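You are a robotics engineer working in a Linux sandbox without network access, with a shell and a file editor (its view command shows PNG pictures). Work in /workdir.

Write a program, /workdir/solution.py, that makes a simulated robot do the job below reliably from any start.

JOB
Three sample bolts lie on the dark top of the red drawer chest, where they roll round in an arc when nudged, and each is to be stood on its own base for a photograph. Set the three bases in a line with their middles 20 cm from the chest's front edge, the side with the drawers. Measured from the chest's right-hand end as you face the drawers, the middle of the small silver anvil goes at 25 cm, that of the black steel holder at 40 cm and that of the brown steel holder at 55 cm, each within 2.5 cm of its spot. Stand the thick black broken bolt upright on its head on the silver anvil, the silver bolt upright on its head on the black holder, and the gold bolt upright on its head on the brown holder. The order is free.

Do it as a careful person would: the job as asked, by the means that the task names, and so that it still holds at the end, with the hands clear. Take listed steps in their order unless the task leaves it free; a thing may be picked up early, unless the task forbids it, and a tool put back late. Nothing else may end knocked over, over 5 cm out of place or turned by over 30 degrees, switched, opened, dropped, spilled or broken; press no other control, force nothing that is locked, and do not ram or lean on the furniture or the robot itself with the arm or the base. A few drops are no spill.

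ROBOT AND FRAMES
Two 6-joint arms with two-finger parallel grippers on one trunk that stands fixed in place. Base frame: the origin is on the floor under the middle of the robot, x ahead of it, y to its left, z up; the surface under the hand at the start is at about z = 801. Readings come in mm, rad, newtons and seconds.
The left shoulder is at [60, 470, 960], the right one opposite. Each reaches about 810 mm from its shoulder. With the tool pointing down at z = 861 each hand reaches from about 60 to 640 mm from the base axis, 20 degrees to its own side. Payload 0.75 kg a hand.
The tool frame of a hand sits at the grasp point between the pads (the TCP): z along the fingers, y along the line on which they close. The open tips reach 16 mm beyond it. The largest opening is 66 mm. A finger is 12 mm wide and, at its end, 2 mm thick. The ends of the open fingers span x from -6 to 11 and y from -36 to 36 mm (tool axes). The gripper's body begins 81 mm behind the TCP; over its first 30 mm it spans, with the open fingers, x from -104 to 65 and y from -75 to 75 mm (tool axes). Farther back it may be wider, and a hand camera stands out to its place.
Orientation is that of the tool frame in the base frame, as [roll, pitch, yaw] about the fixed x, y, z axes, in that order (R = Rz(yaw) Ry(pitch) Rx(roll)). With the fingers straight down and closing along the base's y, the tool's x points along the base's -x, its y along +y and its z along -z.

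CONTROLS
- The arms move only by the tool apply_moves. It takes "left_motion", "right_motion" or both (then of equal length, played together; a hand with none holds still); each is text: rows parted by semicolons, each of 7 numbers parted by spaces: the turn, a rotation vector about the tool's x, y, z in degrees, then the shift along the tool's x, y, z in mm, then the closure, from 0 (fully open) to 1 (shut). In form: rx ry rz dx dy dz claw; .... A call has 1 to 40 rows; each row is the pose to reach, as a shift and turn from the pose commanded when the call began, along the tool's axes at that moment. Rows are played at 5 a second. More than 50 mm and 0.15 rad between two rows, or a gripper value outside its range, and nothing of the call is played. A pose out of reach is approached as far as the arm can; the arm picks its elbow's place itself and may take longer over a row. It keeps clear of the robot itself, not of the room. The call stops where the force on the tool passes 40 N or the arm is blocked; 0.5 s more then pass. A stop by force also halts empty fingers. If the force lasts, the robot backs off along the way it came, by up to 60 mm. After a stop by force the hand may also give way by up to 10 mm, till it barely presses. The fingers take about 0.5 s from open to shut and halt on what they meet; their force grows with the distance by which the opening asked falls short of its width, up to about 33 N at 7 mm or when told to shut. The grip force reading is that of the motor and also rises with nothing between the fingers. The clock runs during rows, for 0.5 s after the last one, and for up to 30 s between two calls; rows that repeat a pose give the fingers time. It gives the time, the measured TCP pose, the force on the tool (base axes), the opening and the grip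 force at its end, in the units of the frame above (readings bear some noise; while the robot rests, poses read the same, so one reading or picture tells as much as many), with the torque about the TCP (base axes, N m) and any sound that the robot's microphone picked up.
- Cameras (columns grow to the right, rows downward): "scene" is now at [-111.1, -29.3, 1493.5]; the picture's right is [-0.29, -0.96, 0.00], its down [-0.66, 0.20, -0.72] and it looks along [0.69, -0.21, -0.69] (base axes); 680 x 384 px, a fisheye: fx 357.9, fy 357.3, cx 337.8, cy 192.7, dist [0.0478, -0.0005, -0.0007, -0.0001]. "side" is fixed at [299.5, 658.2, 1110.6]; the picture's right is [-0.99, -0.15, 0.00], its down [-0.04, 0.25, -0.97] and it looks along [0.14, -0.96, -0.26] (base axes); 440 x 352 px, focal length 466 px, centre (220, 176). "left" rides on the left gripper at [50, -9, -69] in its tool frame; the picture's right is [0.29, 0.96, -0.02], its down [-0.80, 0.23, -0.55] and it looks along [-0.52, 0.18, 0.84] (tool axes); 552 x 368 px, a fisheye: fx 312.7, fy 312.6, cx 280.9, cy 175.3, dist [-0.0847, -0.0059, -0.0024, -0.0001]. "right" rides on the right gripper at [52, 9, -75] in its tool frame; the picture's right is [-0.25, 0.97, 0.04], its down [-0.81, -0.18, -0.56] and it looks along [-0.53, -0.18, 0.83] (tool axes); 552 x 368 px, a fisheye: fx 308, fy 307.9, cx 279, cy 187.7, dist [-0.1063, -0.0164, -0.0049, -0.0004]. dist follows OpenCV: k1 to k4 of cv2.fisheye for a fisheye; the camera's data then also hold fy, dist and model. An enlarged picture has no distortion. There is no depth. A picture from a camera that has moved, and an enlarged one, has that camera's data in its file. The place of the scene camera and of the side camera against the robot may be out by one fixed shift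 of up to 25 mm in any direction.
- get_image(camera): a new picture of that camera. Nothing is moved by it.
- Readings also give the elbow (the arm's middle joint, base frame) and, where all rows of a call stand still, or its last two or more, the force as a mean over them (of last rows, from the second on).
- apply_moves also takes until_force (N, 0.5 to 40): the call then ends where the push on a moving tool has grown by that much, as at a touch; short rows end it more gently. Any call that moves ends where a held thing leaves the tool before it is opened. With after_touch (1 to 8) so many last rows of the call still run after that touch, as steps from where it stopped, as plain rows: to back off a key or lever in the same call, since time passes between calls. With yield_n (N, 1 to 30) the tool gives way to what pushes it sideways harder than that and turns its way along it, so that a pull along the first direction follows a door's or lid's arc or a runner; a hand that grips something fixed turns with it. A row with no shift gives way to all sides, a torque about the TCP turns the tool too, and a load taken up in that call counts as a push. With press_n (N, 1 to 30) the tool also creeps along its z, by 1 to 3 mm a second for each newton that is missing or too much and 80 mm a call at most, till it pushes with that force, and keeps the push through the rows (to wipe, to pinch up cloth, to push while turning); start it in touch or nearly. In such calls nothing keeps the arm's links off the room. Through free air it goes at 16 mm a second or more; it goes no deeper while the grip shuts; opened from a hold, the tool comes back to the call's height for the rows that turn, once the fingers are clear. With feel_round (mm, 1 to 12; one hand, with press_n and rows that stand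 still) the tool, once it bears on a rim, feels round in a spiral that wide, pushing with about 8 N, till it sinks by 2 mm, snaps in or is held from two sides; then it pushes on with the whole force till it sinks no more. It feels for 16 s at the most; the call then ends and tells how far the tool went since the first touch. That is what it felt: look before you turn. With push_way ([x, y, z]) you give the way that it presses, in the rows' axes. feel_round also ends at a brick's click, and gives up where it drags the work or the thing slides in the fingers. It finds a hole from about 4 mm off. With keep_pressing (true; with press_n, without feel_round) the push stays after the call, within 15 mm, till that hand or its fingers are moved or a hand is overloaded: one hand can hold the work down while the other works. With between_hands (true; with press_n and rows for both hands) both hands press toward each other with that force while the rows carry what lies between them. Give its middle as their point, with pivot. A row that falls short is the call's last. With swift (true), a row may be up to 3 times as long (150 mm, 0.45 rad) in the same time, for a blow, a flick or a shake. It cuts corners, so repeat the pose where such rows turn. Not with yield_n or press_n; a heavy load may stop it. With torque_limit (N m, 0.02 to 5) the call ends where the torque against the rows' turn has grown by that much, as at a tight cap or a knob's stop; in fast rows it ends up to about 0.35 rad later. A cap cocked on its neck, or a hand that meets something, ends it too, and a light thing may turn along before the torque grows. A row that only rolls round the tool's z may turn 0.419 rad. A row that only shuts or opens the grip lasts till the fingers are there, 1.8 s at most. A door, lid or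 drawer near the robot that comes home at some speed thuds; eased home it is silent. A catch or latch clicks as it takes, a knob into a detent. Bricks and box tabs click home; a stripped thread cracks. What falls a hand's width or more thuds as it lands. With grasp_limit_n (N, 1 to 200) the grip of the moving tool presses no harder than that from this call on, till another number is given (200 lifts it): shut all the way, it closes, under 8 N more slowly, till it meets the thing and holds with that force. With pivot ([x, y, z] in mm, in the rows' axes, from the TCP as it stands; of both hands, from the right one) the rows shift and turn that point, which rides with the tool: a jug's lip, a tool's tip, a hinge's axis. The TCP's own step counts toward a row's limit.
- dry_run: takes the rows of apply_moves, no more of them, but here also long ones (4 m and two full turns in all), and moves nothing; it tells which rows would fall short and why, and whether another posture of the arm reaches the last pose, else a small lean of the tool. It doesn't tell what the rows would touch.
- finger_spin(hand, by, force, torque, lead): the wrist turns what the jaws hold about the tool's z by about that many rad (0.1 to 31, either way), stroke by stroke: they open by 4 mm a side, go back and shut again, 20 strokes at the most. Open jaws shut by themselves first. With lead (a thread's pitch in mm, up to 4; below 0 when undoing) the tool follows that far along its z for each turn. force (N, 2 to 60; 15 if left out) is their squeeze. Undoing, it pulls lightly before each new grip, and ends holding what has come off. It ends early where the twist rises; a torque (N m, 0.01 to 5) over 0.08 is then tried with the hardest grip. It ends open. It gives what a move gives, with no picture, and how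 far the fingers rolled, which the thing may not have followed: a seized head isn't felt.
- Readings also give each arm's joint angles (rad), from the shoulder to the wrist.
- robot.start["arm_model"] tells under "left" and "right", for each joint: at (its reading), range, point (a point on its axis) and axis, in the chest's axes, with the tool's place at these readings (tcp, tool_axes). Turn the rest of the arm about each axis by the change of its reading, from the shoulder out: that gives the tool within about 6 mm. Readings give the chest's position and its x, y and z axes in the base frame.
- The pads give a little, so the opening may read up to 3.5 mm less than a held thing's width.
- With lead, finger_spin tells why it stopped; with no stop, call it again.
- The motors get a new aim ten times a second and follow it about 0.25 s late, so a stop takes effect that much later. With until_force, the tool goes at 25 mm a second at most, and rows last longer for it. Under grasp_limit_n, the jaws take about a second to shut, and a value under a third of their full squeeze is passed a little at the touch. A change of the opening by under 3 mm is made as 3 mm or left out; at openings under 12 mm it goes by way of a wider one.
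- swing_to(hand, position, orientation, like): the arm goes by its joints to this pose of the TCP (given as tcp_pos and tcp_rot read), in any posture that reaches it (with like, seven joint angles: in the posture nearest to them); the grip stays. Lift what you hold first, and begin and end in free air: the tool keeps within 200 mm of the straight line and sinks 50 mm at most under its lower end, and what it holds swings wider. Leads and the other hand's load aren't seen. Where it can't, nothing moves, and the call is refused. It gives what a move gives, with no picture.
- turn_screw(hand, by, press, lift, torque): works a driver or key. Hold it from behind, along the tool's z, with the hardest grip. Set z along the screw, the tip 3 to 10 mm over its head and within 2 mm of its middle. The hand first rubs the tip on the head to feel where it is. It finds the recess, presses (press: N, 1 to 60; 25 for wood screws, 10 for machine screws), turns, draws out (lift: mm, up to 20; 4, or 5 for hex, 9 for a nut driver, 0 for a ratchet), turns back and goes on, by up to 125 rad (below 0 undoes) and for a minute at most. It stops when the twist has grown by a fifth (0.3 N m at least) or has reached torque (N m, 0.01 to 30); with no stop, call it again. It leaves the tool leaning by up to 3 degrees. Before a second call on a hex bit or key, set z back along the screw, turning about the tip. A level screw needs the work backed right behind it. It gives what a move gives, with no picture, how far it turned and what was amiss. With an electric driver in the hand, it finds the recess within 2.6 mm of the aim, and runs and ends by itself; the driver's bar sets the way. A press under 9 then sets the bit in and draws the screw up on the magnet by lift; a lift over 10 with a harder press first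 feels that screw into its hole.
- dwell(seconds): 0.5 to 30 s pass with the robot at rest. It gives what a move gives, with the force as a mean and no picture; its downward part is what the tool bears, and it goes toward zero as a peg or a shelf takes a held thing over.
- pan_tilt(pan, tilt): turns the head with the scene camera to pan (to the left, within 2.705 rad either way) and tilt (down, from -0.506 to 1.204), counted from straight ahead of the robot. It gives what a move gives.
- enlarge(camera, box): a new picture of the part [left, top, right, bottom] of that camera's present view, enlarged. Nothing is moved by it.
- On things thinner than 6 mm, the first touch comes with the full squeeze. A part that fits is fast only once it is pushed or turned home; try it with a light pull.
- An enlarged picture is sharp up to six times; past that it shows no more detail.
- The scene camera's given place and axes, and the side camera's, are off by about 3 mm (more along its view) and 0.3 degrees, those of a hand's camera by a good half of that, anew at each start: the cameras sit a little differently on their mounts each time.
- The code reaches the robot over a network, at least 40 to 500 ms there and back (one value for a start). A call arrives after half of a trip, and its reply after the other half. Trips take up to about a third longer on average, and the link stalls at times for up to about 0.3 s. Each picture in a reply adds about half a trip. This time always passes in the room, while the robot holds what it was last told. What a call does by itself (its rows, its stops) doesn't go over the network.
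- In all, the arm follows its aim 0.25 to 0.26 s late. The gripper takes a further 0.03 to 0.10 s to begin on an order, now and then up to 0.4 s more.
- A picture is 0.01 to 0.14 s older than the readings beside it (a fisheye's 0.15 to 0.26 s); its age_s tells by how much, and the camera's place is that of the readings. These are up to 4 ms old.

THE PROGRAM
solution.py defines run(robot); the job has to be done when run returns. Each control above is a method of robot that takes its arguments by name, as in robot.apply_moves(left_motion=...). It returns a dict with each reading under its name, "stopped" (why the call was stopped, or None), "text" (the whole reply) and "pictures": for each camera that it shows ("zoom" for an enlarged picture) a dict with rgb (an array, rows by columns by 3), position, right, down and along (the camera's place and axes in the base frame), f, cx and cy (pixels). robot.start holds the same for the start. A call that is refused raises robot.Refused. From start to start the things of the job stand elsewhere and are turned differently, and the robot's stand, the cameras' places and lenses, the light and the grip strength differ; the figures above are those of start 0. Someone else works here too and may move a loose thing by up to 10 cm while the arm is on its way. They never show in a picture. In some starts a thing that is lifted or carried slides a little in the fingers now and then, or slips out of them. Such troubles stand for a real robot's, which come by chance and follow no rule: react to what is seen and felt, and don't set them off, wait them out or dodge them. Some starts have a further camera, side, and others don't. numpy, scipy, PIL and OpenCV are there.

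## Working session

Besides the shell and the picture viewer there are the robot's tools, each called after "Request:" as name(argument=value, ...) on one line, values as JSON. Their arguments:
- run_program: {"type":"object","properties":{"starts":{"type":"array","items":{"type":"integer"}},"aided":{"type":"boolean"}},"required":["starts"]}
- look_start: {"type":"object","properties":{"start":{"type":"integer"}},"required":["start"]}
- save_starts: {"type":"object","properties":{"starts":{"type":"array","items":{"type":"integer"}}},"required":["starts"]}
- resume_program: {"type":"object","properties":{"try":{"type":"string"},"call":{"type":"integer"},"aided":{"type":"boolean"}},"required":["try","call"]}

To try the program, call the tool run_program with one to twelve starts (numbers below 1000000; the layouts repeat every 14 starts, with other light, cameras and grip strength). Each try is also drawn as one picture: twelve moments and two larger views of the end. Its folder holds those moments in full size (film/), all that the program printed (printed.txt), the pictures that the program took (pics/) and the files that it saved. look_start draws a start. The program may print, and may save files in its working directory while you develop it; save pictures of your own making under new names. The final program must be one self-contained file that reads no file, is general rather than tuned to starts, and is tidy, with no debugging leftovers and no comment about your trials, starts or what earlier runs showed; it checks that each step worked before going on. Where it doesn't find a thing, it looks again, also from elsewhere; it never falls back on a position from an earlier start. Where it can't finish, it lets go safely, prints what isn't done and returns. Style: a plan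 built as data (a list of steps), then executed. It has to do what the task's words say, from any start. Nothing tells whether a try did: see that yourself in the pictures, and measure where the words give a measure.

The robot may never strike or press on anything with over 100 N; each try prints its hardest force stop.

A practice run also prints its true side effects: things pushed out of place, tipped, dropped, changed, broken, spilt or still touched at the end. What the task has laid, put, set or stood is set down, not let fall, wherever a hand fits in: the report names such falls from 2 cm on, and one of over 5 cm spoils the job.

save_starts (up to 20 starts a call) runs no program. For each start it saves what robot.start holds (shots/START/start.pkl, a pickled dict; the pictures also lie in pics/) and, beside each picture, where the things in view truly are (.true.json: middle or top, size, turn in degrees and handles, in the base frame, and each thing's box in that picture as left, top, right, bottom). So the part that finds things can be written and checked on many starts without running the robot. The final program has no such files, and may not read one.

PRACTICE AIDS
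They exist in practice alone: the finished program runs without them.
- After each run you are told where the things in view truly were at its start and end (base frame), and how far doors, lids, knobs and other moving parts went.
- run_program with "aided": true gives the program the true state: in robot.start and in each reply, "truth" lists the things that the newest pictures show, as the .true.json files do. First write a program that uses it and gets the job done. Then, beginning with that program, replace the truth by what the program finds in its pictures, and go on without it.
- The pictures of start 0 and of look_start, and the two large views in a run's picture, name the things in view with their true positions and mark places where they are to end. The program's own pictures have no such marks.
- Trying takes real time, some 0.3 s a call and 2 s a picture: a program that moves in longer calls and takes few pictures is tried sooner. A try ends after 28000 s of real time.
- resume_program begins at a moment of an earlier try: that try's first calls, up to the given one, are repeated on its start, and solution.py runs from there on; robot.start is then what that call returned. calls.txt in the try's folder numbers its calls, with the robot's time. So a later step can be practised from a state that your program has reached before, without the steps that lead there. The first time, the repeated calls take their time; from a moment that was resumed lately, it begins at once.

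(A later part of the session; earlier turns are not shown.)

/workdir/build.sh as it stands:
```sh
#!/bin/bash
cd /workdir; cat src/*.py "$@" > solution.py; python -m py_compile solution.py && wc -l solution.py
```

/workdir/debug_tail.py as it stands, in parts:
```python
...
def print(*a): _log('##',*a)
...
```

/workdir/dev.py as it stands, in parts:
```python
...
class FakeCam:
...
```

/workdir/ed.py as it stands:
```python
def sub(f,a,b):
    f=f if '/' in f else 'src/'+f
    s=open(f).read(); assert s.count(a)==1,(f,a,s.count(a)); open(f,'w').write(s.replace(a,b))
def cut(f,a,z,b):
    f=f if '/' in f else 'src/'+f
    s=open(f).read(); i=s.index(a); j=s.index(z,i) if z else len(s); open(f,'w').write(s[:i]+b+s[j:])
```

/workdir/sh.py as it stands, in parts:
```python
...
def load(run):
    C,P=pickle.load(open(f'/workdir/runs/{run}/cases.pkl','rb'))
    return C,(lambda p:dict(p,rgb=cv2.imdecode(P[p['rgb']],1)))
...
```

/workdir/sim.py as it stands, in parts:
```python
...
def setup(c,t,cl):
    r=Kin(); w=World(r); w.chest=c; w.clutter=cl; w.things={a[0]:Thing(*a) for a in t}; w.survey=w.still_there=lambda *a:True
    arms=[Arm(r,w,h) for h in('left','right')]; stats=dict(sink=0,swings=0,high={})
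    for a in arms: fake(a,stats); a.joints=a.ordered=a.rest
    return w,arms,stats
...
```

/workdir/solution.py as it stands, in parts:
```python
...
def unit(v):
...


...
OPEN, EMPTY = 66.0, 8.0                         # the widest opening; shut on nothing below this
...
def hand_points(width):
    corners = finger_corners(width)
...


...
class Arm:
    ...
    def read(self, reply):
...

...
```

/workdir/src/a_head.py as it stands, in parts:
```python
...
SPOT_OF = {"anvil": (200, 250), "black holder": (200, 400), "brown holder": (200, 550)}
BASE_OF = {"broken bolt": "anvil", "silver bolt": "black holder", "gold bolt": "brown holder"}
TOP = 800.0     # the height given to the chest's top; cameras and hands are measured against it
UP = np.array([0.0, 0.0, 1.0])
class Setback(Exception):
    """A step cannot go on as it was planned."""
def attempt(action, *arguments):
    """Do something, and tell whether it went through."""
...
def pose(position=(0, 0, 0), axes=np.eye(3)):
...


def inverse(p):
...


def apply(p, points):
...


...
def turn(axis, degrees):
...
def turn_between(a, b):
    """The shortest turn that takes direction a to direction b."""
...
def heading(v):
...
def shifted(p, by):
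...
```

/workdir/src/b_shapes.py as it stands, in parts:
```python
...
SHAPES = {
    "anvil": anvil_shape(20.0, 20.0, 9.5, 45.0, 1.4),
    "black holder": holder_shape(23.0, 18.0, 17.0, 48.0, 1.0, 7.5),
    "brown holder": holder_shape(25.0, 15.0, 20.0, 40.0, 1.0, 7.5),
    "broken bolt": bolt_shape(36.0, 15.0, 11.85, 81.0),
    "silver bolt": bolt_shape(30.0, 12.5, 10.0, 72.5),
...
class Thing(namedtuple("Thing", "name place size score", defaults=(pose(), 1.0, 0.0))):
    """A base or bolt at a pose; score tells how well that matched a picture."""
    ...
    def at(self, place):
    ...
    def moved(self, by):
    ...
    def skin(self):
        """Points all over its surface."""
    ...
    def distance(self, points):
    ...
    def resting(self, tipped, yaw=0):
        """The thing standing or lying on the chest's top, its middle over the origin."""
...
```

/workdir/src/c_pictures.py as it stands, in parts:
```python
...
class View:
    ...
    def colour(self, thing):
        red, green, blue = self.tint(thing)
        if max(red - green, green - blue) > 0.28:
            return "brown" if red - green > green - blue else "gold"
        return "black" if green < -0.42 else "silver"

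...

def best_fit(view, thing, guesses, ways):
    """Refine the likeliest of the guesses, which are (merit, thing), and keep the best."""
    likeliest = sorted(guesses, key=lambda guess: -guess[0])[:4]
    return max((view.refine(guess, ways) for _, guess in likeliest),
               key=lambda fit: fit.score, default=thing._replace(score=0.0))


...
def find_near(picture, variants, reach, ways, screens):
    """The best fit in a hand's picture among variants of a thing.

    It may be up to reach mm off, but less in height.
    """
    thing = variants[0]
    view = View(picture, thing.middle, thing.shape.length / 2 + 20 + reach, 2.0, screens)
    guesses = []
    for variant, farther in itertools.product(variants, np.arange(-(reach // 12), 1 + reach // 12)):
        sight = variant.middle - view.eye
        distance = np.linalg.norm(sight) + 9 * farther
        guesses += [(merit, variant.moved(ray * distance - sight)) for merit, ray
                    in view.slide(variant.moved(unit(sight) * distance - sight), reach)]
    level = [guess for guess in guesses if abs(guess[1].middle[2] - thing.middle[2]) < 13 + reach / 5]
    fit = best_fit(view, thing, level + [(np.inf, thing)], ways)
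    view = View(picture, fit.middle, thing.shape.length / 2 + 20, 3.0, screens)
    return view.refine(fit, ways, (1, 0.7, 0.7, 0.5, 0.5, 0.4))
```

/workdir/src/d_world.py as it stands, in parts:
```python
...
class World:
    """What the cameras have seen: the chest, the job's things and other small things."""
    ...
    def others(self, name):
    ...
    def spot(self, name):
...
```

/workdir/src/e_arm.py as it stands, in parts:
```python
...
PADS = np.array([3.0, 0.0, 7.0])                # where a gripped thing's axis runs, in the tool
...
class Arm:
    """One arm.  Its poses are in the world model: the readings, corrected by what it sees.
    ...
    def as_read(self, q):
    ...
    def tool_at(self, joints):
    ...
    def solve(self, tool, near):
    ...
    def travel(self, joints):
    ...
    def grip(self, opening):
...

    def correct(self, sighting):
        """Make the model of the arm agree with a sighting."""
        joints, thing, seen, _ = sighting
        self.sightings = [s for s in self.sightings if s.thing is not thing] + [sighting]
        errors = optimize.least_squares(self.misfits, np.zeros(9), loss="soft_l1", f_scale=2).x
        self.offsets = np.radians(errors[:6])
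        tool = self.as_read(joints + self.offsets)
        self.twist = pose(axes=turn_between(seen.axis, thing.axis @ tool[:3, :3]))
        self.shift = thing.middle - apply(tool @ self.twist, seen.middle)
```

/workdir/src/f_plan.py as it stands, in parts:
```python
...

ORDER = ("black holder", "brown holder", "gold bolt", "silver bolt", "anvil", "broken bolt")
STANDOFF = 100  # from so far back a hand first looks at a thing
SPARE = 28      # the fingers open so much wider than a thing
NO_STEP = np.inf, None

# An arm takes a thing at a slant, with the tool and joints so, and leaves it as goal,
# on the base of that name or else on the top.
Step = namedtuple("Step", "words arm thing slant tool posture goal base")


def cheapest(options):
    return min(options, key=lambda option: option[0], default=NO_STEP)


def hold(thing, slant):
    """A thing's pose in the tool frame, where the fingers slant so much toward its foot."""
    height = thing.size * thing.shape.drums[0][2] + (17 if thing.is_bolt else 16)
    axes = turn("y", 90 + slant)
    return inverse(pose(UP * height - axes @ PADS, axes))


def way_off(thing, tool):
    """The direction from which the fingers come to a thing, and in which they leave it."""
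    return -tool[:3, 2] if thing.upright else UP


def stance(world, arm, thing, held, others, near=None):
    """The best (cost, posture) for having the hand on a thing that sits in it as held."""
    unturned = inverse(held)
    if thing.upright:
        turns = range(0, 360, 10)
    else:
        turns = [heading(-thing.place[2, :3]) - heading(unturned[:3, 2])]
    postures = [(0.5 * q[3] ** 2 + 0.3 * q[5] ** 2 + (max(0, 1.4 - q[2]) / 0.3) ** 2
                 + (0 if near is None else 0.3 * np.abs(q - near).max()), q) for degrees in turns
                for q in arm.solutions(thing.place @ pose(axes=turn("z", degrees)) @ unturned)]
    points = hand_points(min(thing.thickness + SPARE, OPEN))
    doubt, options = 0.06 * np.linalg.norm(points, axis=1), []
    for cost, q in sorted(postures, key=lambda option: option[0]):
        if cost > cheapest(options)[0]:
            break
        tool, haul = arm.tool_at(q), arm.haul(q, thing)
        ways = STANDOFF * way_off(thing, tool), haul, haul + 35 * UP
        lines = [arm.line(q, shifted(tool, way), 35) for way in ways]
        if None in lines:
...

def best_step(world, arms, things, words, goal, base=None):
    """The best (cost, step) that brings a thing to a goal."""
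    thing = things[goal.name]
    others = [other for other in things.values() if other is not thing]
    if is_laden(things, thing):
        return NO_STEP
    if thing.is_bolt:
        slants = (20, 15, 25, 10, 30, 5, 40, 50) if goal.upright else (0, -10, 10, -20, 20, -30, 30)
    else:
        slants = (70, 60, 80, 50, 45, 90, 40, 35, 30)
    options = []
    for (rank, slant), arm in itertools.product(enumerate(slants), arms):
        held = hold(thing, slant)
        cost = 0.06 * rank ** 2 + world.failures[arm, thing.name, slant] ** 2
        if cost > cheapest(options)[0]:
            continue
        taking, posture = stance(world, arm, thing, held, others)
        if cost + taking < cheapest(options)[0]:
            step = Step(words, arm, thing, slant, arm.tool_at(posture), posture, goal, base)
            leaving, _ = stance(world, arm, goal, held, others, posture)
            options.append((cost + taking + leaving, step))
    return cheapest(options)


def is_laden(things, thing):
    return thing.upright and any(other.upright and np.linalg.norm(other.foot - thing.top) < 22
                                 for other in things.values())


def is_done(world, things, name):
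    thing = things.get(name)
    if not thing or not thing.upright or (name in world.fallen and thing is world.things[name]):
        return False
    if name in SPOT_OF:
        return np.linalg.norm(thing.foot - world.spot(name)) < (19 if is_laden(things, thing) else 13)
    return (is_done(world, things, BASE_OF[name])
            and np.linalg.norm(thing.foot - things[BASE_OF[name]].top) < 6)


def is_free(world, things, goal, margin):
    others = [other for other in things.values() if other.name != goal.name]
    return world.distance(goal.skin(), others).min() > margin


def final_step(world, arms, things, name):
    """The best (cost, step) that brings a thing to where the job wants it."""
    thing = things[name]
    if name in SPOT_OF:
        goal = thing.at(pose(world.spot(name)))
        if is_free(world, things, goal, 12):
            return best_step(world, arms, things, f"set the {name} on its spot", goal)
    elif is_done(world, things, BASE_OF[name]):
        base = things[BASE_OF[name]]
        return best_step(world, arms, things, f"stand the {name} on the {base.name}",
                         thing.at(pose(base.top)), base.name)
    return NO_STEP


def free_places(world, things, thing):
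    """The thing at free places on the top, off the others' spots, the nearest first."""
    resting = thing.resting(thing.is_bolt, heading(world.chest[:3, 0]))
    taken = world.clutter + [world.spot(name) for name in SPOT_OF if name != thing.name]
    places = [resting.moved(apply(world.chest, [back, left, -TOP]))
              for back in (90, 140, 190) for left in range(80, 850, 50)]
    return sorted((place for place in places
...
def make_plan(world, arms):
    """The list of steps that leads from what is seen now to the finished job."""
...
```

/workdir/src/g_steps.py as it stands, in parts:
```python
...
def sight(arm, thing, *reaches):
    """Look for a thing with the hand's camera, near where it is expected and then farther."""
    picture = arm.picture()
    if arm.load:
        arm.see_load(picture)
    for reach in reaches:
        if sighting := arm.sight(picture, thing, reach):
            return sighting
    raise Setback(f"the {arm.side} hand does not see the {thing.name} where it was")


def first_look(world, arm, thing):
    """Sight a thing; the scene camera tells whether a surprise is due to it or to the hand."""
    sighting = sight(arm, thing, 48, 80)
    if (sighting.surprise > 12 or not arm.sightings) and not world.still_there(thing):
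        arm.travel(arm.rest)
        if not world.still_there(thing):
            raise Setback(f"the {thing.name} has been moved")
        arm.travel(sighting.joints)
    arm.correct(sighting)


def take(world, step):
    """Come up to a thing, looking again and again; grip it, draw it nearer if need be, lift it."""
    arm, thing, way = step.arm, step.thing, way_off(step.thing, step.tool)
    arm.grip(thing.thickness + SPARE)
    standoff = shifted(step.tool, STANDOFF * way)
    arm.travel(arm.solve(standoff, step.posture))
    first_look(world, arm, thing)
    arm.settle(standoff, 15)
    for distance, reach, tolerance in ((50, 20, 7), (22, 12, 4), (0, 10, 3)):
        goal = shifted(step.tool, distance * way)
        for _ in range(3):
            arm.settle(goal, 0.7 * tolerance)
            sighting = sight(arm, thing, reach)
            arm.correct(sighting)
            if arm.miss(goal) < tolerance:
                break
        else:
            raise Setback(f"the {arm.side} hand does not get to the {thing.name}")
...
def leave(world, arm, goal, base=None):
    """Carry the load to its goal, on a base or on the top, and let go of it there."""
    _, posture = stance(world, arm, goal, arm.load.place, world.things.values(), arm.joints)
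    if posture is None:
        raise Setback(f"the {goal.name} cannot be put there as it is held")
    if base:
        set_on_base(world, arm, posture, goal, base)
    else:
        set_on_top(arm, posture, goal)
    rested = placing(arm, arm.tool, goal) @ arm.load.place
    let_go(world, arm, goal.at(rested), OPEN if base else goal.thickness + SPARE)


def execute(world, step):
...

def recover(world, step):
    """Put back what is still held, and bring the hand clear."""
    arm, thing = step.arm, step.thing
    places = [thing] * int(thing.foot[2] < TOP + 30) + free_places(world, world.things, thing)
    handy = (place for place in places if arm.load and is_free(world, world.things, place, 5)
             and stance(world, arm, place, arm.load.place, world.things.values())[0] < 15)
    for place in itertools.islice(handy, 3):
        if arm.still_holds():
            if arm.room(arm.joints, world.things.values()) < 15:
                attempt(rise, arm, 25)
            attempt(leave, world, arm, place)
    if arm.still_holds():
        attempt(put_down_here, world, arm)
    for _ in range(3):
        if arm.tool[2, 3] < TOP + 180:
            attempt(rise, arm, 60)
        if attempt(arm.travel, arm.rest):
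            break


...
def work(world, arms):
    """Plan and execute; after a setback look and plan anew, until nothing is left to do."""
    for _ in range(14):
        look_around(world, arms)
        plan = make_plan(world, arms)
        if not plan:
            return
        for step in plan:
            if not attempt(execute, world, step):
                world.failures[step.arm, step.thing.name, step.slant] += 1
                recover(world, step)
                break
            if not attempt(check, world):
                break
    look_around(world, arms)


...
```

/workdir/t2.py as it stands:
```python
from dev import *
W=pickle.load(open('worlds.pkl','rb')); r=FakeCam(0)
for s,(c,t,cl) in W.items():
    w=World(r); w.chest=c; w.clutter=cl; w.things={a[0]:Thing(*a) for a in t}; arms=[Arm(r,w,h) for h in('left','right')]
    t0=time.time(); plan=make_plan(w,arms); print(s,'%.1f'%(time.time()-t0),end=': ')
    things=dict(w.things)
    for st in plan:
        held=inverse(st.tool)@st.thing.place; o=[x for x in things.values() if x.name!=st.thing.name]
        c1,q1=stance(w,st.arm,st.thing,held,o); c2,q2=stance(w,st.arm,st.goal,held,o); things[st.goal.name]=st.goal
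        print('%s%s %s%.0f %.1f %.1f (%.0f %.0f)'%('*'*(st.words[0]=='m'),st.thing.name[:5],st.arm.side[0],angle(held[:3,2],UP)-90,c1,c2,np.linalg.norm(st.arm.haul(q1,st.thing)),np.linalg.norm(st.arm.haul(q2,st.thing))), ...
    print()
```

```bash
cd /workdir && python - <<'E'
from ed import *
sub('c_pictures.py','green - blue) > 0.28','green - blue) > 0.18')
sub('c_pictures.py','green < -0.42','green < -0.4')
sub('c_pictures.py','''key=lambda guess: -guess[0])[:4]''','''key=lambda guess: -guess[0])[:count]''')
sub('c_pictures.py','def best_fit(view, thing, guesses, ways):','def best_fit(view, thing, guesses, ways, count=4):')
sub('c_pictures.py','level + [(np.inf, thing)], ways)','level + [(np.inf, thing)], ways, 4 + reach // 8)')
cut('e_arm.py','    def correct(self',None,'''    def calibrate(self):
        """Make the model of the arm agree with the sightings, and wholly with the latest."""
        errors = optimize.least_squares(self.misfits, np.zeros(9), loss="soft_l1", f_scale=2).x
        self.offsets, self.shift, self.twist = np.radians(errors[:6]), errors[6:], pose()
        for joints, thing, seen, _ in self.sightings[-1:]:
            tool = self.as_read(joints + self.offsets)
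            self.twist = pose(axes=turn_between(seen.axis, thing.axis @ tool[:3, :3]))
            self.shift = thing.middle - apply(tool @ self.twist, seen.middle)

    def forget(self, thing):
        self.sightings = [s for s in self.sightings if s.thing is not thing]
        self.calibrate()

    def correct(self, sighting):
        self.sightings = [s for s in self.sightings if s.thing is not sighting.thing] + [sighting]
        self.calibrate()
''')
sub('g_steps.py','''            return sighting
    raise''','''            return sighting
    arm.forget(thing)
    raise''')
E
./build.sh debug_tail.py
cat > t16.py <<'E'
# random mishaps: is there still a whole plan, and does it run kinematically?
from sim import *
import builtins
W=pickle.load(open('worlds.pkl','rb'))
def case(seed):
    g=np.random.default_rng(seed); s=list(W)[seed%15]; w,arms,stats=setup(*W[s]); k=g.integers(6)
    for n in ORDER[:k]:
        w.things[n]=w.things[n].at(pose(w.spot(n) if n in SPOT_OF else w.things[BASE_OF[n]].top))
    n=ORDER[k]; t=w.things[n]; goal=w.spot(BASE_OF.get(n,n)); kind=g.choice(['moved','slip','topple'] if t.is_bolt else ['moved','slip','tip'])
    while True:
        a=g.uniform(0,6.28); u=np.array([np.cos(a),np.sin(a),0])
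        if kind=='moved': new=t.moved(u*g.uniform(40,100))
        else:
            p=goal+u*g.uniform(35,90) if kind=='topple' else t.middle+(goal-t.middle)*g.uniform()+u*g.uniform(0,40)
            new=t.resting(t.is_bolt or kind=='tip',g.uniform(0,360)).moved(p*[1,1,0])
        c=apply(inverse(w.chest),new.skin())
        if c[:,:2].min()>10 and is_free(w,w.things,new,20 if kind=='moved' else 0.5): break
    w.things[n]=new
    return s,n,kind,w,arms,stats
if __name__=='__main__':
  for seed in eval(sys.argv[1]):
    s,n,kind,w,arms,stats=case(seed); t=w.things[n]; gap=w.distance(t.skin(),w.others(n)).min(); t0=time.time(); plan=make_plan(w,arms); dt=time.time()-t0; msg=''
    try:
        for st in plan: execute(w,st)
    except Setback as e: msg='SETBACK %s: %s'%(st.words,e)
    und=[x[:5] for x in SHAPES if not is_done(w,w.things,x)]
    builtins.print(seed,s,n[:5],kind,apply(inverse(w.chest),t.middle)[:2].astype(int),'hd %.0f gap %.0f'%(heading(t.axis),gap),'%.0fs'%dt,' '.join('*'+st.thing.name[:5] for st in plan if st.words[0]=='m'),'UNDONE %s'%und if und else 'ok',msg,flush=True)
E
(OMP_NUM_THREADS=1 python t16.py 'range(0,120,2)' > t16a.out 2>&1 &); (OMP_NUM_THREADS=1 python t16.py 'range(1,120,2)' > t16b.out 2>&1 &); sleep 570; cat t16?.out | wc -l; cat t16?.out | grep -v ' ok'
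```

```text
1529 solution.py
120
28 13 silve topple [260 352] hd 12 gap 23 1s  UNDONE ['silve'] 
42 12 black tip [171 423] hd 34 gap 106 3s  UNDONE ['black', 'silve'] 
46 1 silve topple [236 383] hd -133 gap 5 2s  UNDONE ['silve'] 
52 7 broke slip [170 177] hd -162 gap 23 0s  UNDONE ['broke'] 
56 11 gold  topple [287 564] hd -99 gap 48 1s  UNDONE ['gold '] 
64 4 silve topple [162 391] hd 115 gap 2 4s  UNDONE ['silve'] 
72 12 broke topple [188 199] hd -154 gap 3 0s  UNDONE ['broke'] 
84 9 silve topple [257 350] hd -42 gap 16 1s  UNDONE ['silve'] 
86 11 broke slip [182 205] hd 133 gap 14 1s  UNDONE ['broke'] 
96 6 anvil tip [211 155] hd -169 gap 33 0s  UNDONE ['anvil', 'broke'] 
98 8 gold  topple [246 578] hd 101 gap 11 4s  UNDONE ['gold '] 
100 10 anvil tip [227 203] hd -9 gap 84 0s  UNDONE ['anvil', 'broke'] 
106 1 silve topple [241 389] hd 117 gap 1 1s  UNDONE ['silve'] 
108 3 black tip [163 506] hd 86 gap 148 46s  UNDONE ['black', 'brown', 'silve', 'gold '] 
114 9 black tip [247 443] hd -141 gap 75 3s  UNDONE ['black', 'silve'] 
118 13 gold  topple [247 533] hd 78 gap 15 2s  UNDONE ['gold '] 
5 5 anvil tip [246 140] hd 19 gap 50 0s  UNDONE ['anvil', 'broke'] 
15 0 broke topple [221 200] hd 16 gap 19 0s  UNDONE ['broke'] 
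21 6 brown tip [206 587] hd -133 gap 79 4s  UNDONE ['brown', 'gold '] 
23 8 black tip [172 498] hd -125 gap 128 39s  UNDONE ['black', 'brown', 'silve', 'gold '] 
27 12 black tip [180 494] hd -25 gap 148 20s  UNDONE ['black', 'silve'] 
31 1 silve topple [266 428] hd 170 gap 16 2s  UNDONE ['silve'] 
41 11 silve topple [233 357] hd -176 gap 15 3s  UNDONE ['silve'] 
43 13 silve slip [147 291] hd -149 gap 58 1s  UNDONE ['silve'] 
47 2 black tip [250 393] hd -12 gap 78 2s  UNDONE ['black', 'silve'] 
51 6 gold  topple [194 492] hd 177 gap 22 4s  UNDONE ['gold '] 
77 2 black tip [259 392] hd 115 gap 68 15s  UNDONE ['black', 'silve'] 
79 4 black tip [203 406] hd 31 gap 98 19s *gold  UNDONE ['black', 'silve'] 
89 17 broke slip [182 209] hd -39 gap 11 1s  UNDONE ['broke'] 
97 7 black tip [200 477] hd 65 gap 130 1s  UNDONE ['black', 'silve'] 
```

```bash
cd /workdir && grep -l "left the tool" runs/*/log.txt; W=190 ./lg 010_start4 186 210 'glide|grip|##|survey|swing' | cut -c1-250 | head -14;  W=300 ./lg 010_start4 196 215 survey | head -1; cat t16?.out | awk '{k=$4; n[k]++; if ($0 ~ /UNDONE/) u[k]++} END {for (k in n) print k, n[k], u[k]}'
```

```text
runs/005_start0/log.txt
runs/008_start0/log.txt
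runs/009_start4/log.txt
runs/010_start4/log.txt
189.4 grip 0.0 40.2 31.7 moved [0.4 0.4 -0.7]
191.8 glide l by [-48. 40.7 0.] miss [2.3 -2.8 -0.] [-0.3 -0.4 -0.2] z 837.2 lead [0 -33 7 -6 6 0] F [14.6, -13.8, -2.6]
193.7 glide l by [0. 0. 30.] miss [-6.2 6.7 -28.] [2. 2.8 0.6] z 839.2 lead [-1 -69 -12 11 -2 -10] F [-0.3, 1.0, -14.9]
195.7 ## the left arm stopped: stopped in row 4 (left hand): the held thing left the tool; the commanded pose is now the measured one
197.2 grip 0.0 0.0 24.2 moved [0. 0. 0.]
199.6 glide l by [0. 0. 60.] miss [-2.4 1.5 -20.3] [1.1 1.6 0.1] z 917.4 lead [0 -26 -11 0 3 4] F [-1.2, 1.8, -8.8]
201.3 glide l by [2.4 -1.5 20.3] miss [-0.4 -0. 0.1] [0.3 0.2 -0.3] z 937.8 lead [0 -26 -7 11 -3 -12] F [3.9, -2.9, -6.0]
202.9 swing l [445.5 286. 975.3] [-0.54, 0.02, 1.86, 0.28, 0.99, -0.29] miss [3.5 -1.5 -2.] lead [3 -38 6 -1 6 4]
204.6 swing l [314.3 477.7 1013.5] [0.08, -0.38, 2.09, -0.0, 1.43, 0.08] miss [-1.8 -0.8 2.7] lead [11 -23 2 -8 6 6]
204.6 survey anvil 0.63 [301 40 0] black 0.71 [201 402 0] broke 0.58 [98 100 19] brown 0.73 [245 670 0] gold 0.51 [104 778 16] silve 0.57 [78 279 16] missing set()
204.6 ## set the brown holder on its spot
204.6 survey anvil 0.63 [301 40 0] black 0.71 [201 402 0] broke 0.58 [98 100 19] brown 0.73 [245 670 0] gold 0.51 [104 778 16] silve 0.57 [78 279 16] missing set()
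topple 24 13
tip 25 13
moved 32 
slip 39 4
```

```bash
cd /workdir && python - <<'E'
from ed import *
cut('f_plan.py','ORDER = (','def way_off','''ORDER = ("black holder", "brown holder", "gold bolt", "silver bolt", "anvil", "broken bolt")
STANDOFF = 100  # from so far back a hand first looks at a thing
SPARE = 28      # the fingers open so much wider than a thing
NEARBY = 150    # nearer than this, one thing may keep the hands from another
HARD = 25       # the cost above which a step is a last resort
NO_STEP = np.inf, None

# The fingers slant so much toward a thing's foot; the hand's camera is on that side unless flipped.
Grasp = namedtuple("Grasp", "slant flipped")
# An arm takes a thing by a grasp and leaves it as goal, on the base of that name or on the top.
Step = namedtuple("Step", "words arm grasp goal base")


def cheapest(options):
    return min(options, key=lambda option: option[0], default=NO_STEP)


def grasps(thing, upright):
    """Each (cost, grasp) for a thing that is to be left upright or lying."""
    if not upright:
        slants = (0, -10, 10, 20, -20, 30, -30, 40, -40) if thing.is_bolt else (10, 20, 30, 40)
    elif thing.is_bolt:
        slants = (20, 15, 25, 10, 30, 5, 40)
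    else:
        slants = (70, 60, 80, 50, 45, 90, 40, 35, 30)
    return [(0.06 * rank ** 2 + flipped, Grasp(slant, flipped))
            for flipped in range(2 - upright) for rank, slant in enumerate(slants)]


def hold(thing, grasp):
    """A thing's pose in the tool frame, with the fingers clear of its foot."""
    height = thing.size * thing.shape.drums[0][2] + 16 + thing.is_bolt + min(grasp.slant, 0) ** 2 / 65
    axes = turn("y", 90 + grasp.slant) @ turn("z", 180 * grasp.flipped)
    return inverse(pose(UP * height - axes @ PADS, axes))


''')
cut('f_plan.py','def best_step(',None,'''def is_laden(things, thing):
    return thing.upright and any(other.upright and np.linalg.norm(other.foot - thing.top) < 22
                                 for other in things.values())


def is_done(world, things, name):
    thing = things.get(name)
    if not thing or not thing.upright or (name in world.fallen and thing is world.things.get(name)):
        return False
    if name in SPOT_OF:
        return np.linalg.norm(thing.foot - world.spot(name)) < (19 if is_laden(things, thing) else 13)
    return (is_done(world, things, BASE_OF[name])
            and np.linalg.norm(thing.foot - things[BASE_OF[name]].top) < 6)


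def without(things, name):
    return {other: thing for other, thing in things.items() if other != name}


def is_free(world, things, goal, margin):
    return world.distance(goal.skin(), without(things, goal.name).values()).min() > margin


def neighbours(things, thing):
    """The things near a thing, the nearest first."""
    gaps = {name: np.linalg.norm(other.middle - thing.middle)
            for name, other in without(things, thing.name).items()}
    return [things[name] for name in sorted(gaps, key=gaps.get) if gaps[name] < NEARBY]


def free_places(world, things, thing):
    """The thing at free places on the top, off the others' spots, the nearest first."""
    attitudes = [(True, 0), (True, 55), (True, -55)] if thing.is_bolt else [(False, 0)]
    if not thing.is_bolt and not thing.upright:
        attitudes += [(True, 130), (True, 230)]
    taken = world.clutter + [world.spot(name) for name in SPOT_OF if name != thing.name]
    spots = sorted((apply(world.chest, [back, left, -TOP])
                    for back in (90, 140, 190) for left in range(80, 850, 50)),
                   key=lambda spot: np.linalg.norm((spot - thing.middle)[:2]))
    places = [thing.resting(tipped, yaw + heading(world.chest[:3, 0])).moved(spot)
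              for spot in spots for tipped, yaw in attitudes]
    return [place for place in places
            if is_free(world, things, place, 35) and place.distance(taken).min() > 45]


class Planner:
    """Works out steps for things as they will lie by then, given as a dict by their names."""

    def __init__(self, world, arms):
        self.world, self.arms = world, arms

    def steps_to(self, things, goals, words, base=None):
        """For each of a thing's goals, the best (cost, step) that brings it there."""
        @functools.cache
        def taking(arm, grasp):
            return stance(self.world, arm, thing, hold(thing, grasp), others)

        for goal in goals:
            thing, others = things[goal.name], without(things, goal.name).values()
            options = []
            for (cost, grasp), arm in itertools.product(grasps(thing, goal.upright), self.arms):
                cost += self.world.failures[arm, thing.name, grasp] ** 2
                if cost > cheapest(options)[0] or is_laden(things, thing):
                    continue
                first, posture = taking(arm, grasp)
                if cost + first < cheapest(options)[0]:
                    last, _ = stance(self.world, arm, goal, hold(thing, grasp), others, posture)
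                    options.append((cost + first + last, Step(words, arm, grasp, goal, base)))
            yield cheapest(options)

    def is_hemmed_in(self, things, thing):
        """Whether its neighbours keep the hands from a thing that is still to be taken."""
        def can_take(others, limit):
            return any(cost + stance(self.world, arm, thing, hold(thing, grasp), others)[0] < limit
                       for cost, grasp in grasps(thing, thing.upright) for arm in self.arms)

        near = neighbours(things, thing)
        return (near and not is_done(self.world, things, thing.name)
                and not can_take(near, HARD) and can_take([], HARD - 3))

    def final_step(self, things, name):
        """The best (cost, step) that brings a thing to where the job wants it."""
        base = BASE_OF.get(name)
        if base and not is_done(self.world, things, base):
            return NO_STEP
        goal = things[name].at(pose(things[base].top if base else self.world.spot(name)))
        if not is_free(self.world, without(things, base), goal, 12) or any(
                self.is_hemmed_in({**things, name: goal}, near) > self.is_hemmed_in(things, near)
                for near in neighbours(things, goal)):
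            return NO_STEP
        words = f"stand the {name} on the {base}" if base else f"set the {name} on its spot"
        return next(self.steps_to(things, [goal], words, base))

    def detour(self, things, mover, name, limit):
        """The best (cost, steps) that put one thing elsewhere, so that a final step gets easier."""
        extra = least = 15 if is_done(self.world, things, mover) else 3
        if mover != name and least + 2 < limit:
            least += self.final_step(without(things, mover), name)[0]
        options = [(limit, None)]
        if least + 2 < limit:
            places = free_places(self.world, things, things[mover])[:40]
            for cost, step in self.steps_to(things, places, f"move the {mover} to a handier place"):
                if cost + least < cheapest(options)[0]:
                    more, last = self.final_step({**things, mover: step.goal}, name)
                    options.append((cost + extra + more, [step, last]))
                if cheapest(options)[0] < least + 3:
                    break
        return cheapest(options[1:])

    def clearing(self, things, thing):
        """The best (cost, step) that takes a neighbour well away from a thing."""
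        for mover in neighbours(things, thing):
            places = [place for place in free_places(self.world, things, mover)
                      if np.linalg.norm(place.middle - thing.middle) > NEARBY][:20]
            option = cheapest(self.steps_to(things, places, f"take the {mover.name} out of the way"))
            if option[0] < HARD:
                return option
        return NO_STEP

    def next_steps(self, things):
        """Steps to free a thing, else for the first task that is not hard, else for the easiest."""
        for thing in things.values():
            if self.is_hemmed_in(things, thing) and (step := self.clearing(things, thing)[1]):
                return [step]
        options = [NO_STEP]
        for name in ORDER:
            if (name in things and not is_done(self.world, things, name) and cheapest(options)[0] > HARD
                    and (name in SPOT_OF or is_done(self.world, things, BASE_OF[name]))):
                cost, step = self.final_step(things, name)
                options.append((cost, [step]))
                for mover in (name, *without(things, name)):
                    options.append(self.detour(things, mover, name, cheapest(options)[0]))
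        return cheapest(options)[1]

    def plan(self):
        """The list of steps that leads from what is seen now to the finished job."""
        things, plan = dict(self.world.things), []
        while len(plan) < 16 and (steps := self.next_steps(things)):
            plan += steps
            things.update((step.goal.name, step.goal) for step in steps)
        return plan
''')
sub('f_plan.py','return (near and not','return bool(near and not')
sub('f_plan.py','''
                and not can_take(near''','''
                    and not can_take(near''')
cut('g_steps.py','def take(world','    first_look(world, arm, thing)','''def take(world, arm, thing, grasp):
    """Come up to a thing, looking again and again; grip it, draw it nearer if need be, lift it."""
    _, posture = stance(world, arm, thing, hold(thing, grasp), world.others(thing.name))
    if posture is None:
        raise Setback(f"the {thing.name} cannot be taken as planned")
    tool = arm.tool_at(posture)
    way = way_off(thing, tool)
    standoff = shifted(tool, STANDOFF * way)
    arm.grip(thing.thickness + SPARE)
    arm.travel(arm.solve(standoff, posture))
''')
sub('g_steps.py','shifted(step.tool, distance','shifted(tool, distance')
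sub('g_steps.py','    take(world, step)\n','    take(world, step.arm, world.things[step.goal.name], step.grasp)\n')
sub('g_steps.py','''def recover(world, step):
    """Put back what is still held, and bring the hand clear."""
    arm, thing = step.arm, step.thing
''','''def recover(world, arm, thing):
    """Put a thing back if it is still held, and bring the hand clear."""
''')
sub('g_steps.py','plan = make_plan(world, arms)','plan = Planner(world, arms).plan()')
sub('g_steps.py','''            if not attempt(execute, world, step):
                world.failures[step.arm, step.thing.name, step.slant] += 1
                recover(world, step)
''','''            thing = world.things[step.goal.name]
            if not attempt(execute, world, step):
                world.failures[step.arm, thing.name, step.grasp] += 1
                recover(world, step.arm, thing)
''')
open('t2.py','w').write('''from dev import *
W=pickle.load(open('worlds.pkl','rb')); r=FakeCam(0)
def show(w,plan):
    things=dict(w.things); out=[]
    for st in plan:
        t=things[st.goal.name]; held=hold(t,st.grasp); o=without(things,t.name).values()
        c1,q1=stance(w,st.arm,t,held,o); c2,q2=stance(w,st.arm,st.goal,held,o); things[t.name]=st.goal
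        out.append('%s%s %s%d%s %.1f %.1f'%({'m':'*','t':'#'}.get(st.words[0],''),t.name[:5],st.arm.side[0],st.grasp.slant,'f'*st.grasp.flipped,c1,c2))
    return ' | '.join(out)
if __name__=='__main__':
  for s,(c,t,cl) in W.items():
    w=World(r); w.chest=c; w.clutter=cl; w.things={a[0]:Thing(*a) for a in t}; arms=[Arm(r,w,h) for h in('left','right')]
    t0=time.time(); plan=Planner(w,arms).plan(); print(s,'%.1f'%(time.time()-t0),show(w,plan),flush=True)
''')
sub('/workdir/sim.py','make_plan(w,arms)','Planner(w,arms).plan()')
sub('/workdir/t16.py','make_plan(w,arms)','Planner(w,arms).plan()')
sub('/workdir/t16.py',"' '.join('*'+st.thing.name[:5] for st in plan if st.words[0]=='m')","' '.join(st.words[0]+':'+st.goal.name[:5] for st in plan if st.words[0] in 'mt')")
E
./build.sh debug_tail.py; python t2.py
```

```text
1579 solution.py
0 2.3 black r60 0.1 0.0 | brown l50 0.5 0.7 | gold  l15 0.1 2.3 | silve r15 0.1 1.9 | anvil r50 1.3 1.6 | broke r20 0.0 0.4
1 6.5 black r60 0.1 0.0 | brown l50 1.9 2.4 | gold  l15 2.2 2.3 | silve r15 0.1 2.0 | anvil r70 0.0 0.0 | broke r15 0.0 0.3
2 1.7 black r50 0.9 0.9 | brown l70 0.0 0.0 | gold  l15 0.1 2.3 | silve r15 0.1 2.0 | anvil r70 0.0 0.0 | broke r15 0.0 0.4
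3 21.4 black r70 0.0 0.0 | *brown l60 1.2 0.6 | brown r60 0.0 0.3 | *gold  l-10 0.2 0.1 | gold  l15 0.1 2.4 | silve r15 0.1 2.1 | anvil r70 0.0 0.0 | broke r20 0.0 0.7
4 13.8 black r60 0.5 0.0 | brown l50 10.7 3.1 | *gold  l-10 0.2 0.1 | gold  l15 0.1 2.3 | silve r15 0.1 2.0 | anvil r50 2.1 1.6 | broke r20 0.0 0.4
5 5.7 black r60 0.0 0.0 | brown l45 2.9 1.0 | gold  l15 0.6 2.3 | silve r15 0.1 1.9 | anvil r60 1.9 0.5 | broke r20 0.0 0.5
6 1.4 black r60 0.7 0.1 | brown l60 0.0 0.4 | gold  l15 0.3 2.3 | silve r15 0.1 1.9 | anvil r70 0.0 0.0 | broke r20 0.0 0.6
7 8.6 *black l50 2.8 0.3 | black r60 0.0 0.0 | brown l60 0.0 0.0 | gold  l15 0.2 2.3 | silve r15 0.3 1.9 | anvil r70 0.0 0.0 | broke r15 0.0 0.3
8 2.5 black r60 0.0 0.1 | brown l60 0.0 0.0 | gold  l15 0.1 2.2 | silve r15 0.1 1.9 | anvil r45 2.0 1.3 | broke r20 0.0 0.6
9 2.4 black r50 3.1 0.5 | brown l60 0.3 0.0 | gold  l15 0.1 2.3 | silve r15 0.6 2.0 | anvil r70 0.0 0.0 | broke r20 0.1 0.3
10 9.8 black r45 11.7 1.4 | brown l60 0.0 0.1 | gold  l15 0.1 2.3 | silve r15 0.0 2.0 | anvil r70 0.0 0.0 | broke r15 0.0 0.3
11 8.8 black r45 6.8 1.4 | brown l50 0.6 0.7 | gold  l15 0.8 2.3 | silve r15 0.1 2.0 | anvil r70 0.0 0.0 | broke r20 0.0 0.3
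12 2.8 black r60 0.5 0.0 | brown l45 1.4 1.4 | gold  l15 0.1 2.2 | silve r15 0.1 1.9 | anvil r50 1.2 1.5 | broke r20 0.0 0.3
13 6.1 black r45 2.7 1.6 | brown l50 1.2 0.8 | gold  l15 0.6 2.3 | silve r15 0.1 2.0 | anvil r70 0.0 0.0 | broke r20 0.0 0.6
17 26.0 black r70 0.0 0.0 | *brown l60 4.5 0.0 | brown r60 0.0 0.5 | *gold  l-10 0.4 0.1 | gold  l15 0.1 2.4 | silve r15 0.1 2.0 | anvil r70 0.0 0.0 | broke r20 0.0 0.7
```

```bash
cd /workdir && A=$(grep -v ' ok' t16a.out | awk '{printf "%s,",$1}'); B=$(grep -v ' ok' t16b.out | awk '{printf "%s,",$1}'); echo "$A $B" > hardseeds; (OMP_NUM_THREADS=1 timeout 570 python t16.py "[$A]" > t16a.out 2>&1 &); OMP_NUM_THREADS=1 timeout 570 python t16.py "[$B]" > t16b.out 2>&1; cat t16?.out
```

```text
28 13 silve topple [260 352] hd 12 gap 23 6s m:silve ok 
42 12 black tip [171 423] hd 34 gap 106 3s  UNDONE ['black', 'silve'] 
46 1 silve topple [236 383] hd -133 gap 5 6s t:black m:silve ok 
52 7 broke slip [170 177] hd -162 gap 23 3s m:broke ok 
56 11 gold  topple [287 564] hd -99 gap 48 1s  UNDONE ['gold '] 
64 4 silve topple [162 391] hd 115 gap 2 15s t:black m:silve m:silve ok 
72 12 broke topple [188 199] hd -154 gap 3 5s t:anvil m:broke ok 
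84 9 silve topple [257 350] hd -42 gap 16 0s  UNDONE ['silve'] 
86 11 broke slip [182 205] hd 133 gap 14 13s t:anvil m:broke m:broke ok 
96 6 anvil tip [211 155] hd -169 gap 33 7s m:anvil ok 
98 8 gold  topple [246 578] hd 101 gap 11 10s t:brown m:gold  ok 
100 10 anvil tip [227 203] hd -9 gap 84 8s m:anvil ok 
106 1 silve topple [241 389] hd 117 gap 1 1s  UNDONE ['silve'] 
108 3 black tip [163 506] hd 86 gap 148 34s m:black m:gold  ok 
5 5 anvil tip [246 140] hd 19 gap 50 0s  UNDONE ['anvil', 'broke'] 
15 0 broke topple [221 200] hd 16 gap 19 12s t:anvil m:broke ok 
21 6 brown tip [206 587] hd -133 gap 79 14s m:brown ok 
23 8 black tip [172 498] hd -125 gap 128 8s m:black ok 
27 12 black tip [180 494] hd -25 gap 148 12s  UNDONE ['black', 'silve'] 
31 1 silve topple [266 428] hd 170 gap 16 8s t:black m:silve ok 
41 11 silve topple [233 357] hd -176 gap 15 8s t:black m:silve ok 
43 13 silve slip [147 291] hd -149 gap 58 8s m:silve ok 
47 2 black tip [250 393] hd -12 gap 78 1s  UNDONE ['black', 'silve'] 
51 6 gold  topple [194 492] hd 177 gap 22 10s t:brown m:gold  ok 
77 2 black tip [259 392] hd 115 gap 68 11s  UNDONE ['black', 'silve'] 
79 4 black tip [203 406] hd 31 gap 98 15s m:gold  UNDONE ['black', 'silve'] 
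89 17 broke slip [182 209] hd -39 gap 11 13s t:anvil m:broke m:broke ok 
97 7 black tip [200 477] hd 65 gap 130 1s  UNDONE ['black', 'silve'] 
```

```bash
cd /workdir && python - <<'E'
from ed import *
sub('f_plan.py','''# The fingers slant so much toward a thing's foot; the hand's camera is on that side unless flipped.
Grasp = namedtuple("Grasp", "slant flipped")''','''# The fingers slant by so many degrees toward a thing's foot and lean round its axis if it lies;
# the hand's camera is on the side of the foot, unless the grasp is flipped.
Grasp = namedtuple("Grasp", "slant lean flipped")''')
sub('f_plan.py','''    return [(0.06 * rank ** 2 + flipped, Grasp(slant, flipped))
            for flipped in range(2 - upright) for rank, slant in enumerate(slants)]
''','''    leans = (0,) if upright or thing.upright else (0, 15, -15, 28, -28)
    return [(0.06 * rank ** 2 + abs(lean) / 2 + flipped, Grasp(slant, lean, flipped))
            for lean in leans for flipped in range(2 - upright) for rank, slant in enumerate(slants)]


def opening_for(thing, lean=0):
    """How wide the fingers open; less where they lean, to keep the lower one off the top."""
    return min(thing.thickness + 28 - 0.55 * abs(lean), OPEN)
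''')
sub('f_plan.py','SPARE = 28      # the fingers open so much wider than a thing\n','')
sub('f_plan.py','UP * height - axes @ PADS, axes','UP * height - axes @ (PADS + [0, 0, abs(grasp.lean) / 6]), axes')
sub('f_plan.py','else UP\n','else unit(UP - tool[2, 1] * tool[:3, 1])\n')
sub('f_plan.py','others, near=None):','others, near=None, lean=0):')
sub('f_plan.py','- heading(unturned[:3, 2])]','- heading(unturned[:3, 2]) + lean]')
sub('f_plan.py','hand_points(min(thing.thickness + SPARE, OPEN))','hand_points(opening_for(thing, lean))')
sub('f_plan.py','''def is_laden(''','''def taking(world, arm, thing, grasp, others):
    return stance(world, arm, thing, hold(thing, grasp), others, lean=grasp.lean)


def is_laden(''')
sub('f_plan.py','''        @functools.cache
        def taking(arm, grasp):
            return stance(self.world, arm, thing, hold(thing, grasp), others)

''','''        takings = {}
''')
sub('f_plan.py','''                first, posture = taking(arm, grasp)
''','''                if (arm, grasp) not in takings:
                    takings[arm, grasp] = taking(self.world, arm, thing, grasp, others)
                first, posture = takings[arm, grasp]
''')
sub('f_plan.py','stance(self.world, arm, thing, hold(thing, grasp), others)[0]','taking(self.world, arm, thing, grasp, others)[0]')
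sub('f_plan.py','''    attitudes = [(True, 0), (True, 55), (True, -55)] if thing.is_bolt else [(False, 0)]
    if not thing.is_bolt and not thing.upright:
        attitudes += [(True, 130), (True, 230)]
''','''    attitudes = [] if thing.is_bolt else [(False, 0)]
    if thing.is_bolt or not thing.upright:
        attitudes += [(True, 0), (True, 55), (True, -55)]
''')
cut('f_plan.py','            places = free_places(self.world, things, things[mover])[:40]','        return cheapest(options[1:])','''            steps = self.steps_to(things, free_places(self.world, things, things[mover]),
                                  f"move the {mover} to a handier place")
            for tried, (cost, step) in enumerate(steps):
                if cost + least < cheapest(options)[0]:
                    more, last = self.final_step({**things, mover: step.goal}, name)
                    options.append((cost + extra + more, [step, last]))
                if cheapest(options)[0] < least + 2 + tried / 8:
                    break
''')
sub('g_steps.py','stance(world, arm, thing, hold(thing, grasp), world.others(thing.name))','taking(world, arm, thing, grasp, world.others(thing.name))')
s=open('src/g_steps.py').read().replace('arm.grip(thing.thickness + SPARE)','arm.grip(opening_for(thing, grasp.lean))').replace('goal.thickness + SPARE','opening_for(goal)'); open('src/g_steps.py','w').write(s)
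sub('/workdir/t2.py','stance(w,st.arm,t,held,o)','taking(w,st.arm,t,st.grasp,o)')
sub('/workdir/t16.py',"+st.goal.name[:5] for","+st.goal.name[:5]+str(tuple(st.grasp)).replace(' ','') for")
E
./build.sh debug_tail.py; grep -n SPARE solution.py; read A B < hardseeds; (OMP_NUM_THREADS=1 timeout 570 python t16.py "[$A]" > t16a.out 2>&1 &); OMP_NUM_THREADS=1 timeout 570 python t16.py "[$B]" > t16b.out 2>&1; sleep 20; cat t16?.out
```

```text
1589 solution.py
28 13 silve topple [260 352] hd 12 gap 23 13s m:silve(0,0,1) ok 
42 12 black tip [171 423] hd 34 gap 106 9s  UNDONE ['black', 'silve'] 
46 1 silve topple [236 383] hd -133 gap 5 16s t:black(60,0,0) m:silve(20,0,1) m:silve(-10,15,0) ok 
52 7 broke slip [170 177] hd -162 gap 23 5s m:broke(10,0,1) ok 
56 11 gold  topple [287 564] hd -99 gap 48 27s t:brown(60,0,0) m:brown(60,0,0) t:brown(60,0,0) m:brown(60,0,0) t:brown(60,0,0) m:brown(60,0,0) t:brown(60,0,0) m:brown(60,0,0) t:brown(60,0,0) m:brown(60,0,0) t:brown(60,0,0) UNDONE ['anvil', 'brown', 'broke', 'silve', 'gold '] 
64 4 silve topple [162 391] hd 115 gap 2 16s t:black(70,0,0) m:silve(-10,0,0) m:silve(-10,-15,0) ok 
72 12 broke topple [188 199] hd -154 gap 3 7s m:broke(30,-28,0) ok 
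84 9 silve topple [257 350] hd -42 gap 16 5s m:silve(0,28,0) ok 
86 11 broke slip [182 205] hd 133 gap 14 7s m:broke(0,-15,0) ok 
96 6 anvil tip [211 155] hd -169 gap 33 8s m:anvil(10,0,1) ok 
98 8 gold  topple [246 578] hd 101 gap 11 9s t:brown(60,0,0) m:gold (30,0,0) ok 
100 10 anvil tip [227 203] hd -9 gap 84 5s m:anvil(10,0,1) ok 
106 1 silve topple [241 389] hd 117 gap 1 7s t:black(70,0,0) m:silve(0,-15,0) ok 
108 3 black tip [163 506] hd 86 gap 148 39s m:black(30,0,1) m:black(30,0,0) ok 
114 9 black tip [247 443] hd -141 gap 75 21s m:black(20,0,1) m:silve(-30,0,0) ok 
118 13 gold  topple [247 533] hd 78 gap 15 19s t:brown(60,0,0) m:gold (-40,0,0) ok 
5 5 anvil tip [246 140] hd 19 gap 50 9s m:anvil(10,-15,1) ok 
15 0 broke topple [221 200] hd 16 gap 19 6s m:broke(-10,15,0) ok 
21 6 brown tip [206 587] hd -133 gap 79 36s m:brown(20,0,1) ok 
23 8 black tip [172 498] hd -125 gap 128 9s m:black(10,0,1) ok 
27 12 black tip [180 494] hd -25 gap 148 38s m:black(10,28,0) m:silve(-30,0,0) ok 
31 1 silve topple [266 428] hd 170 gap 16 26s m:silve(0,-15,0) ok 
41 11 silve topple [233 357] hd -176 gap 15 27s m:silve(-10,-15,0) ok 
43 13 silve slip [147 291] hd -149 gap 58 8s m:silve(-10,0,1) ok 
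47 2 black tip [250 393] hd -12 gap 78 2s  UNDONE ['black', 'silve'] 
51 6 gold  topple [194 492] hd 177 gap 22 7s m:gold (20,-15,0) ok 
77 2 black tip [259 392] hd 115 gap 68 47s m:black(10,-28,1) m:silve(-20,0,1) ok 
79 4 black tip [203 406] hd 31 gap 98 11s m:gold (-10,0,0) UNDONE ['black', 'silve'] 
89 17 broke slip [182 209] hd -39 gap 11 10s m:broke(0,28,0) ok 
97 7 black tip [200 477] hd 65 gap 130 29s m:brown(70,0,0) t:brown(60,0,0) m:brown(70,0,0) t:brown(60,0,0) m:brown(70,0,0) t:brown(60,0,0) m:brown(70,0,0) t:brown(60,0,0) m:brown(70,0,0) t:brown(60,0,0) m:brown(70,0,0) UNDONE ['anvil', 'black', 'broke', 'silve', 'gold '] 
```

```bash
cd /workdir && python - <<'E'
from ed import *
sub('f_plan.py','''        if not is_free(self.world, without(things, base), goal, 12) or any(
                self.is_hemmed_in({**things, name: goal}, near) > self.is_hemmed_in(things, near)
                for near in neighbours(things, goal)):
''','''        if not is_free(self.world, without(things, base), goal, 12) or any(
                self.is_hemmed_in({**things, name: goal}, near)
                and not self.is_hemmed_in(without(things, name), near)
                for near in neighbours(things, goal)):
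''')
sub('f_plan.py','cost += self.world.failures[arm, thing.name, grasp] ** 2\n','cost += self.world.failures[arm, thing.name, grasp] ** 2 + 3 * goal.axis[1] ** 2\n')
E
./build.sh debug_tail.py; (OMP_NUM_THREADS=1 timeout 1500 python t16.py "[56,46]+list(range(120,180,2))" > t16a.out 2>&1 &); (OMP_NUM_THREADS=1 timeout 1500 python t16.py "[97,64]+list(range(121,180,2))" > t16b.out 2>&1 &) ; sleep 500; cat t16?.out | wc -l; cat t16?.out | grep -E "^(56|46|97|64) |UNDONE|SETBACK"
```

```text
1590 solution.py
64
56 11 gold  topple [287 564] hd -99 gap 48 51s t:brown(60,0,0) m:gold (-20,28,0) m:gold (0,0,0) ok 
46 1 silve topple [236 383] hd -133 gap 5 7s t:black(60,0,0) m:silve(20,0,0) ok 
176 11 brown tip [224 588] hd -64 gap 91 2s  UNDONE ['brown', 'gold '] 
97 7 black tip [200 477] hd 65 gap 130 23s m:black(10,-28,0) m:black(30,0,0) ok 
64 4 silve topple [162 391] hd 115 gap 2 10s t:black(70,0,0) m:silve(0,0,0) m:silve(-10,0,0) ok 
```

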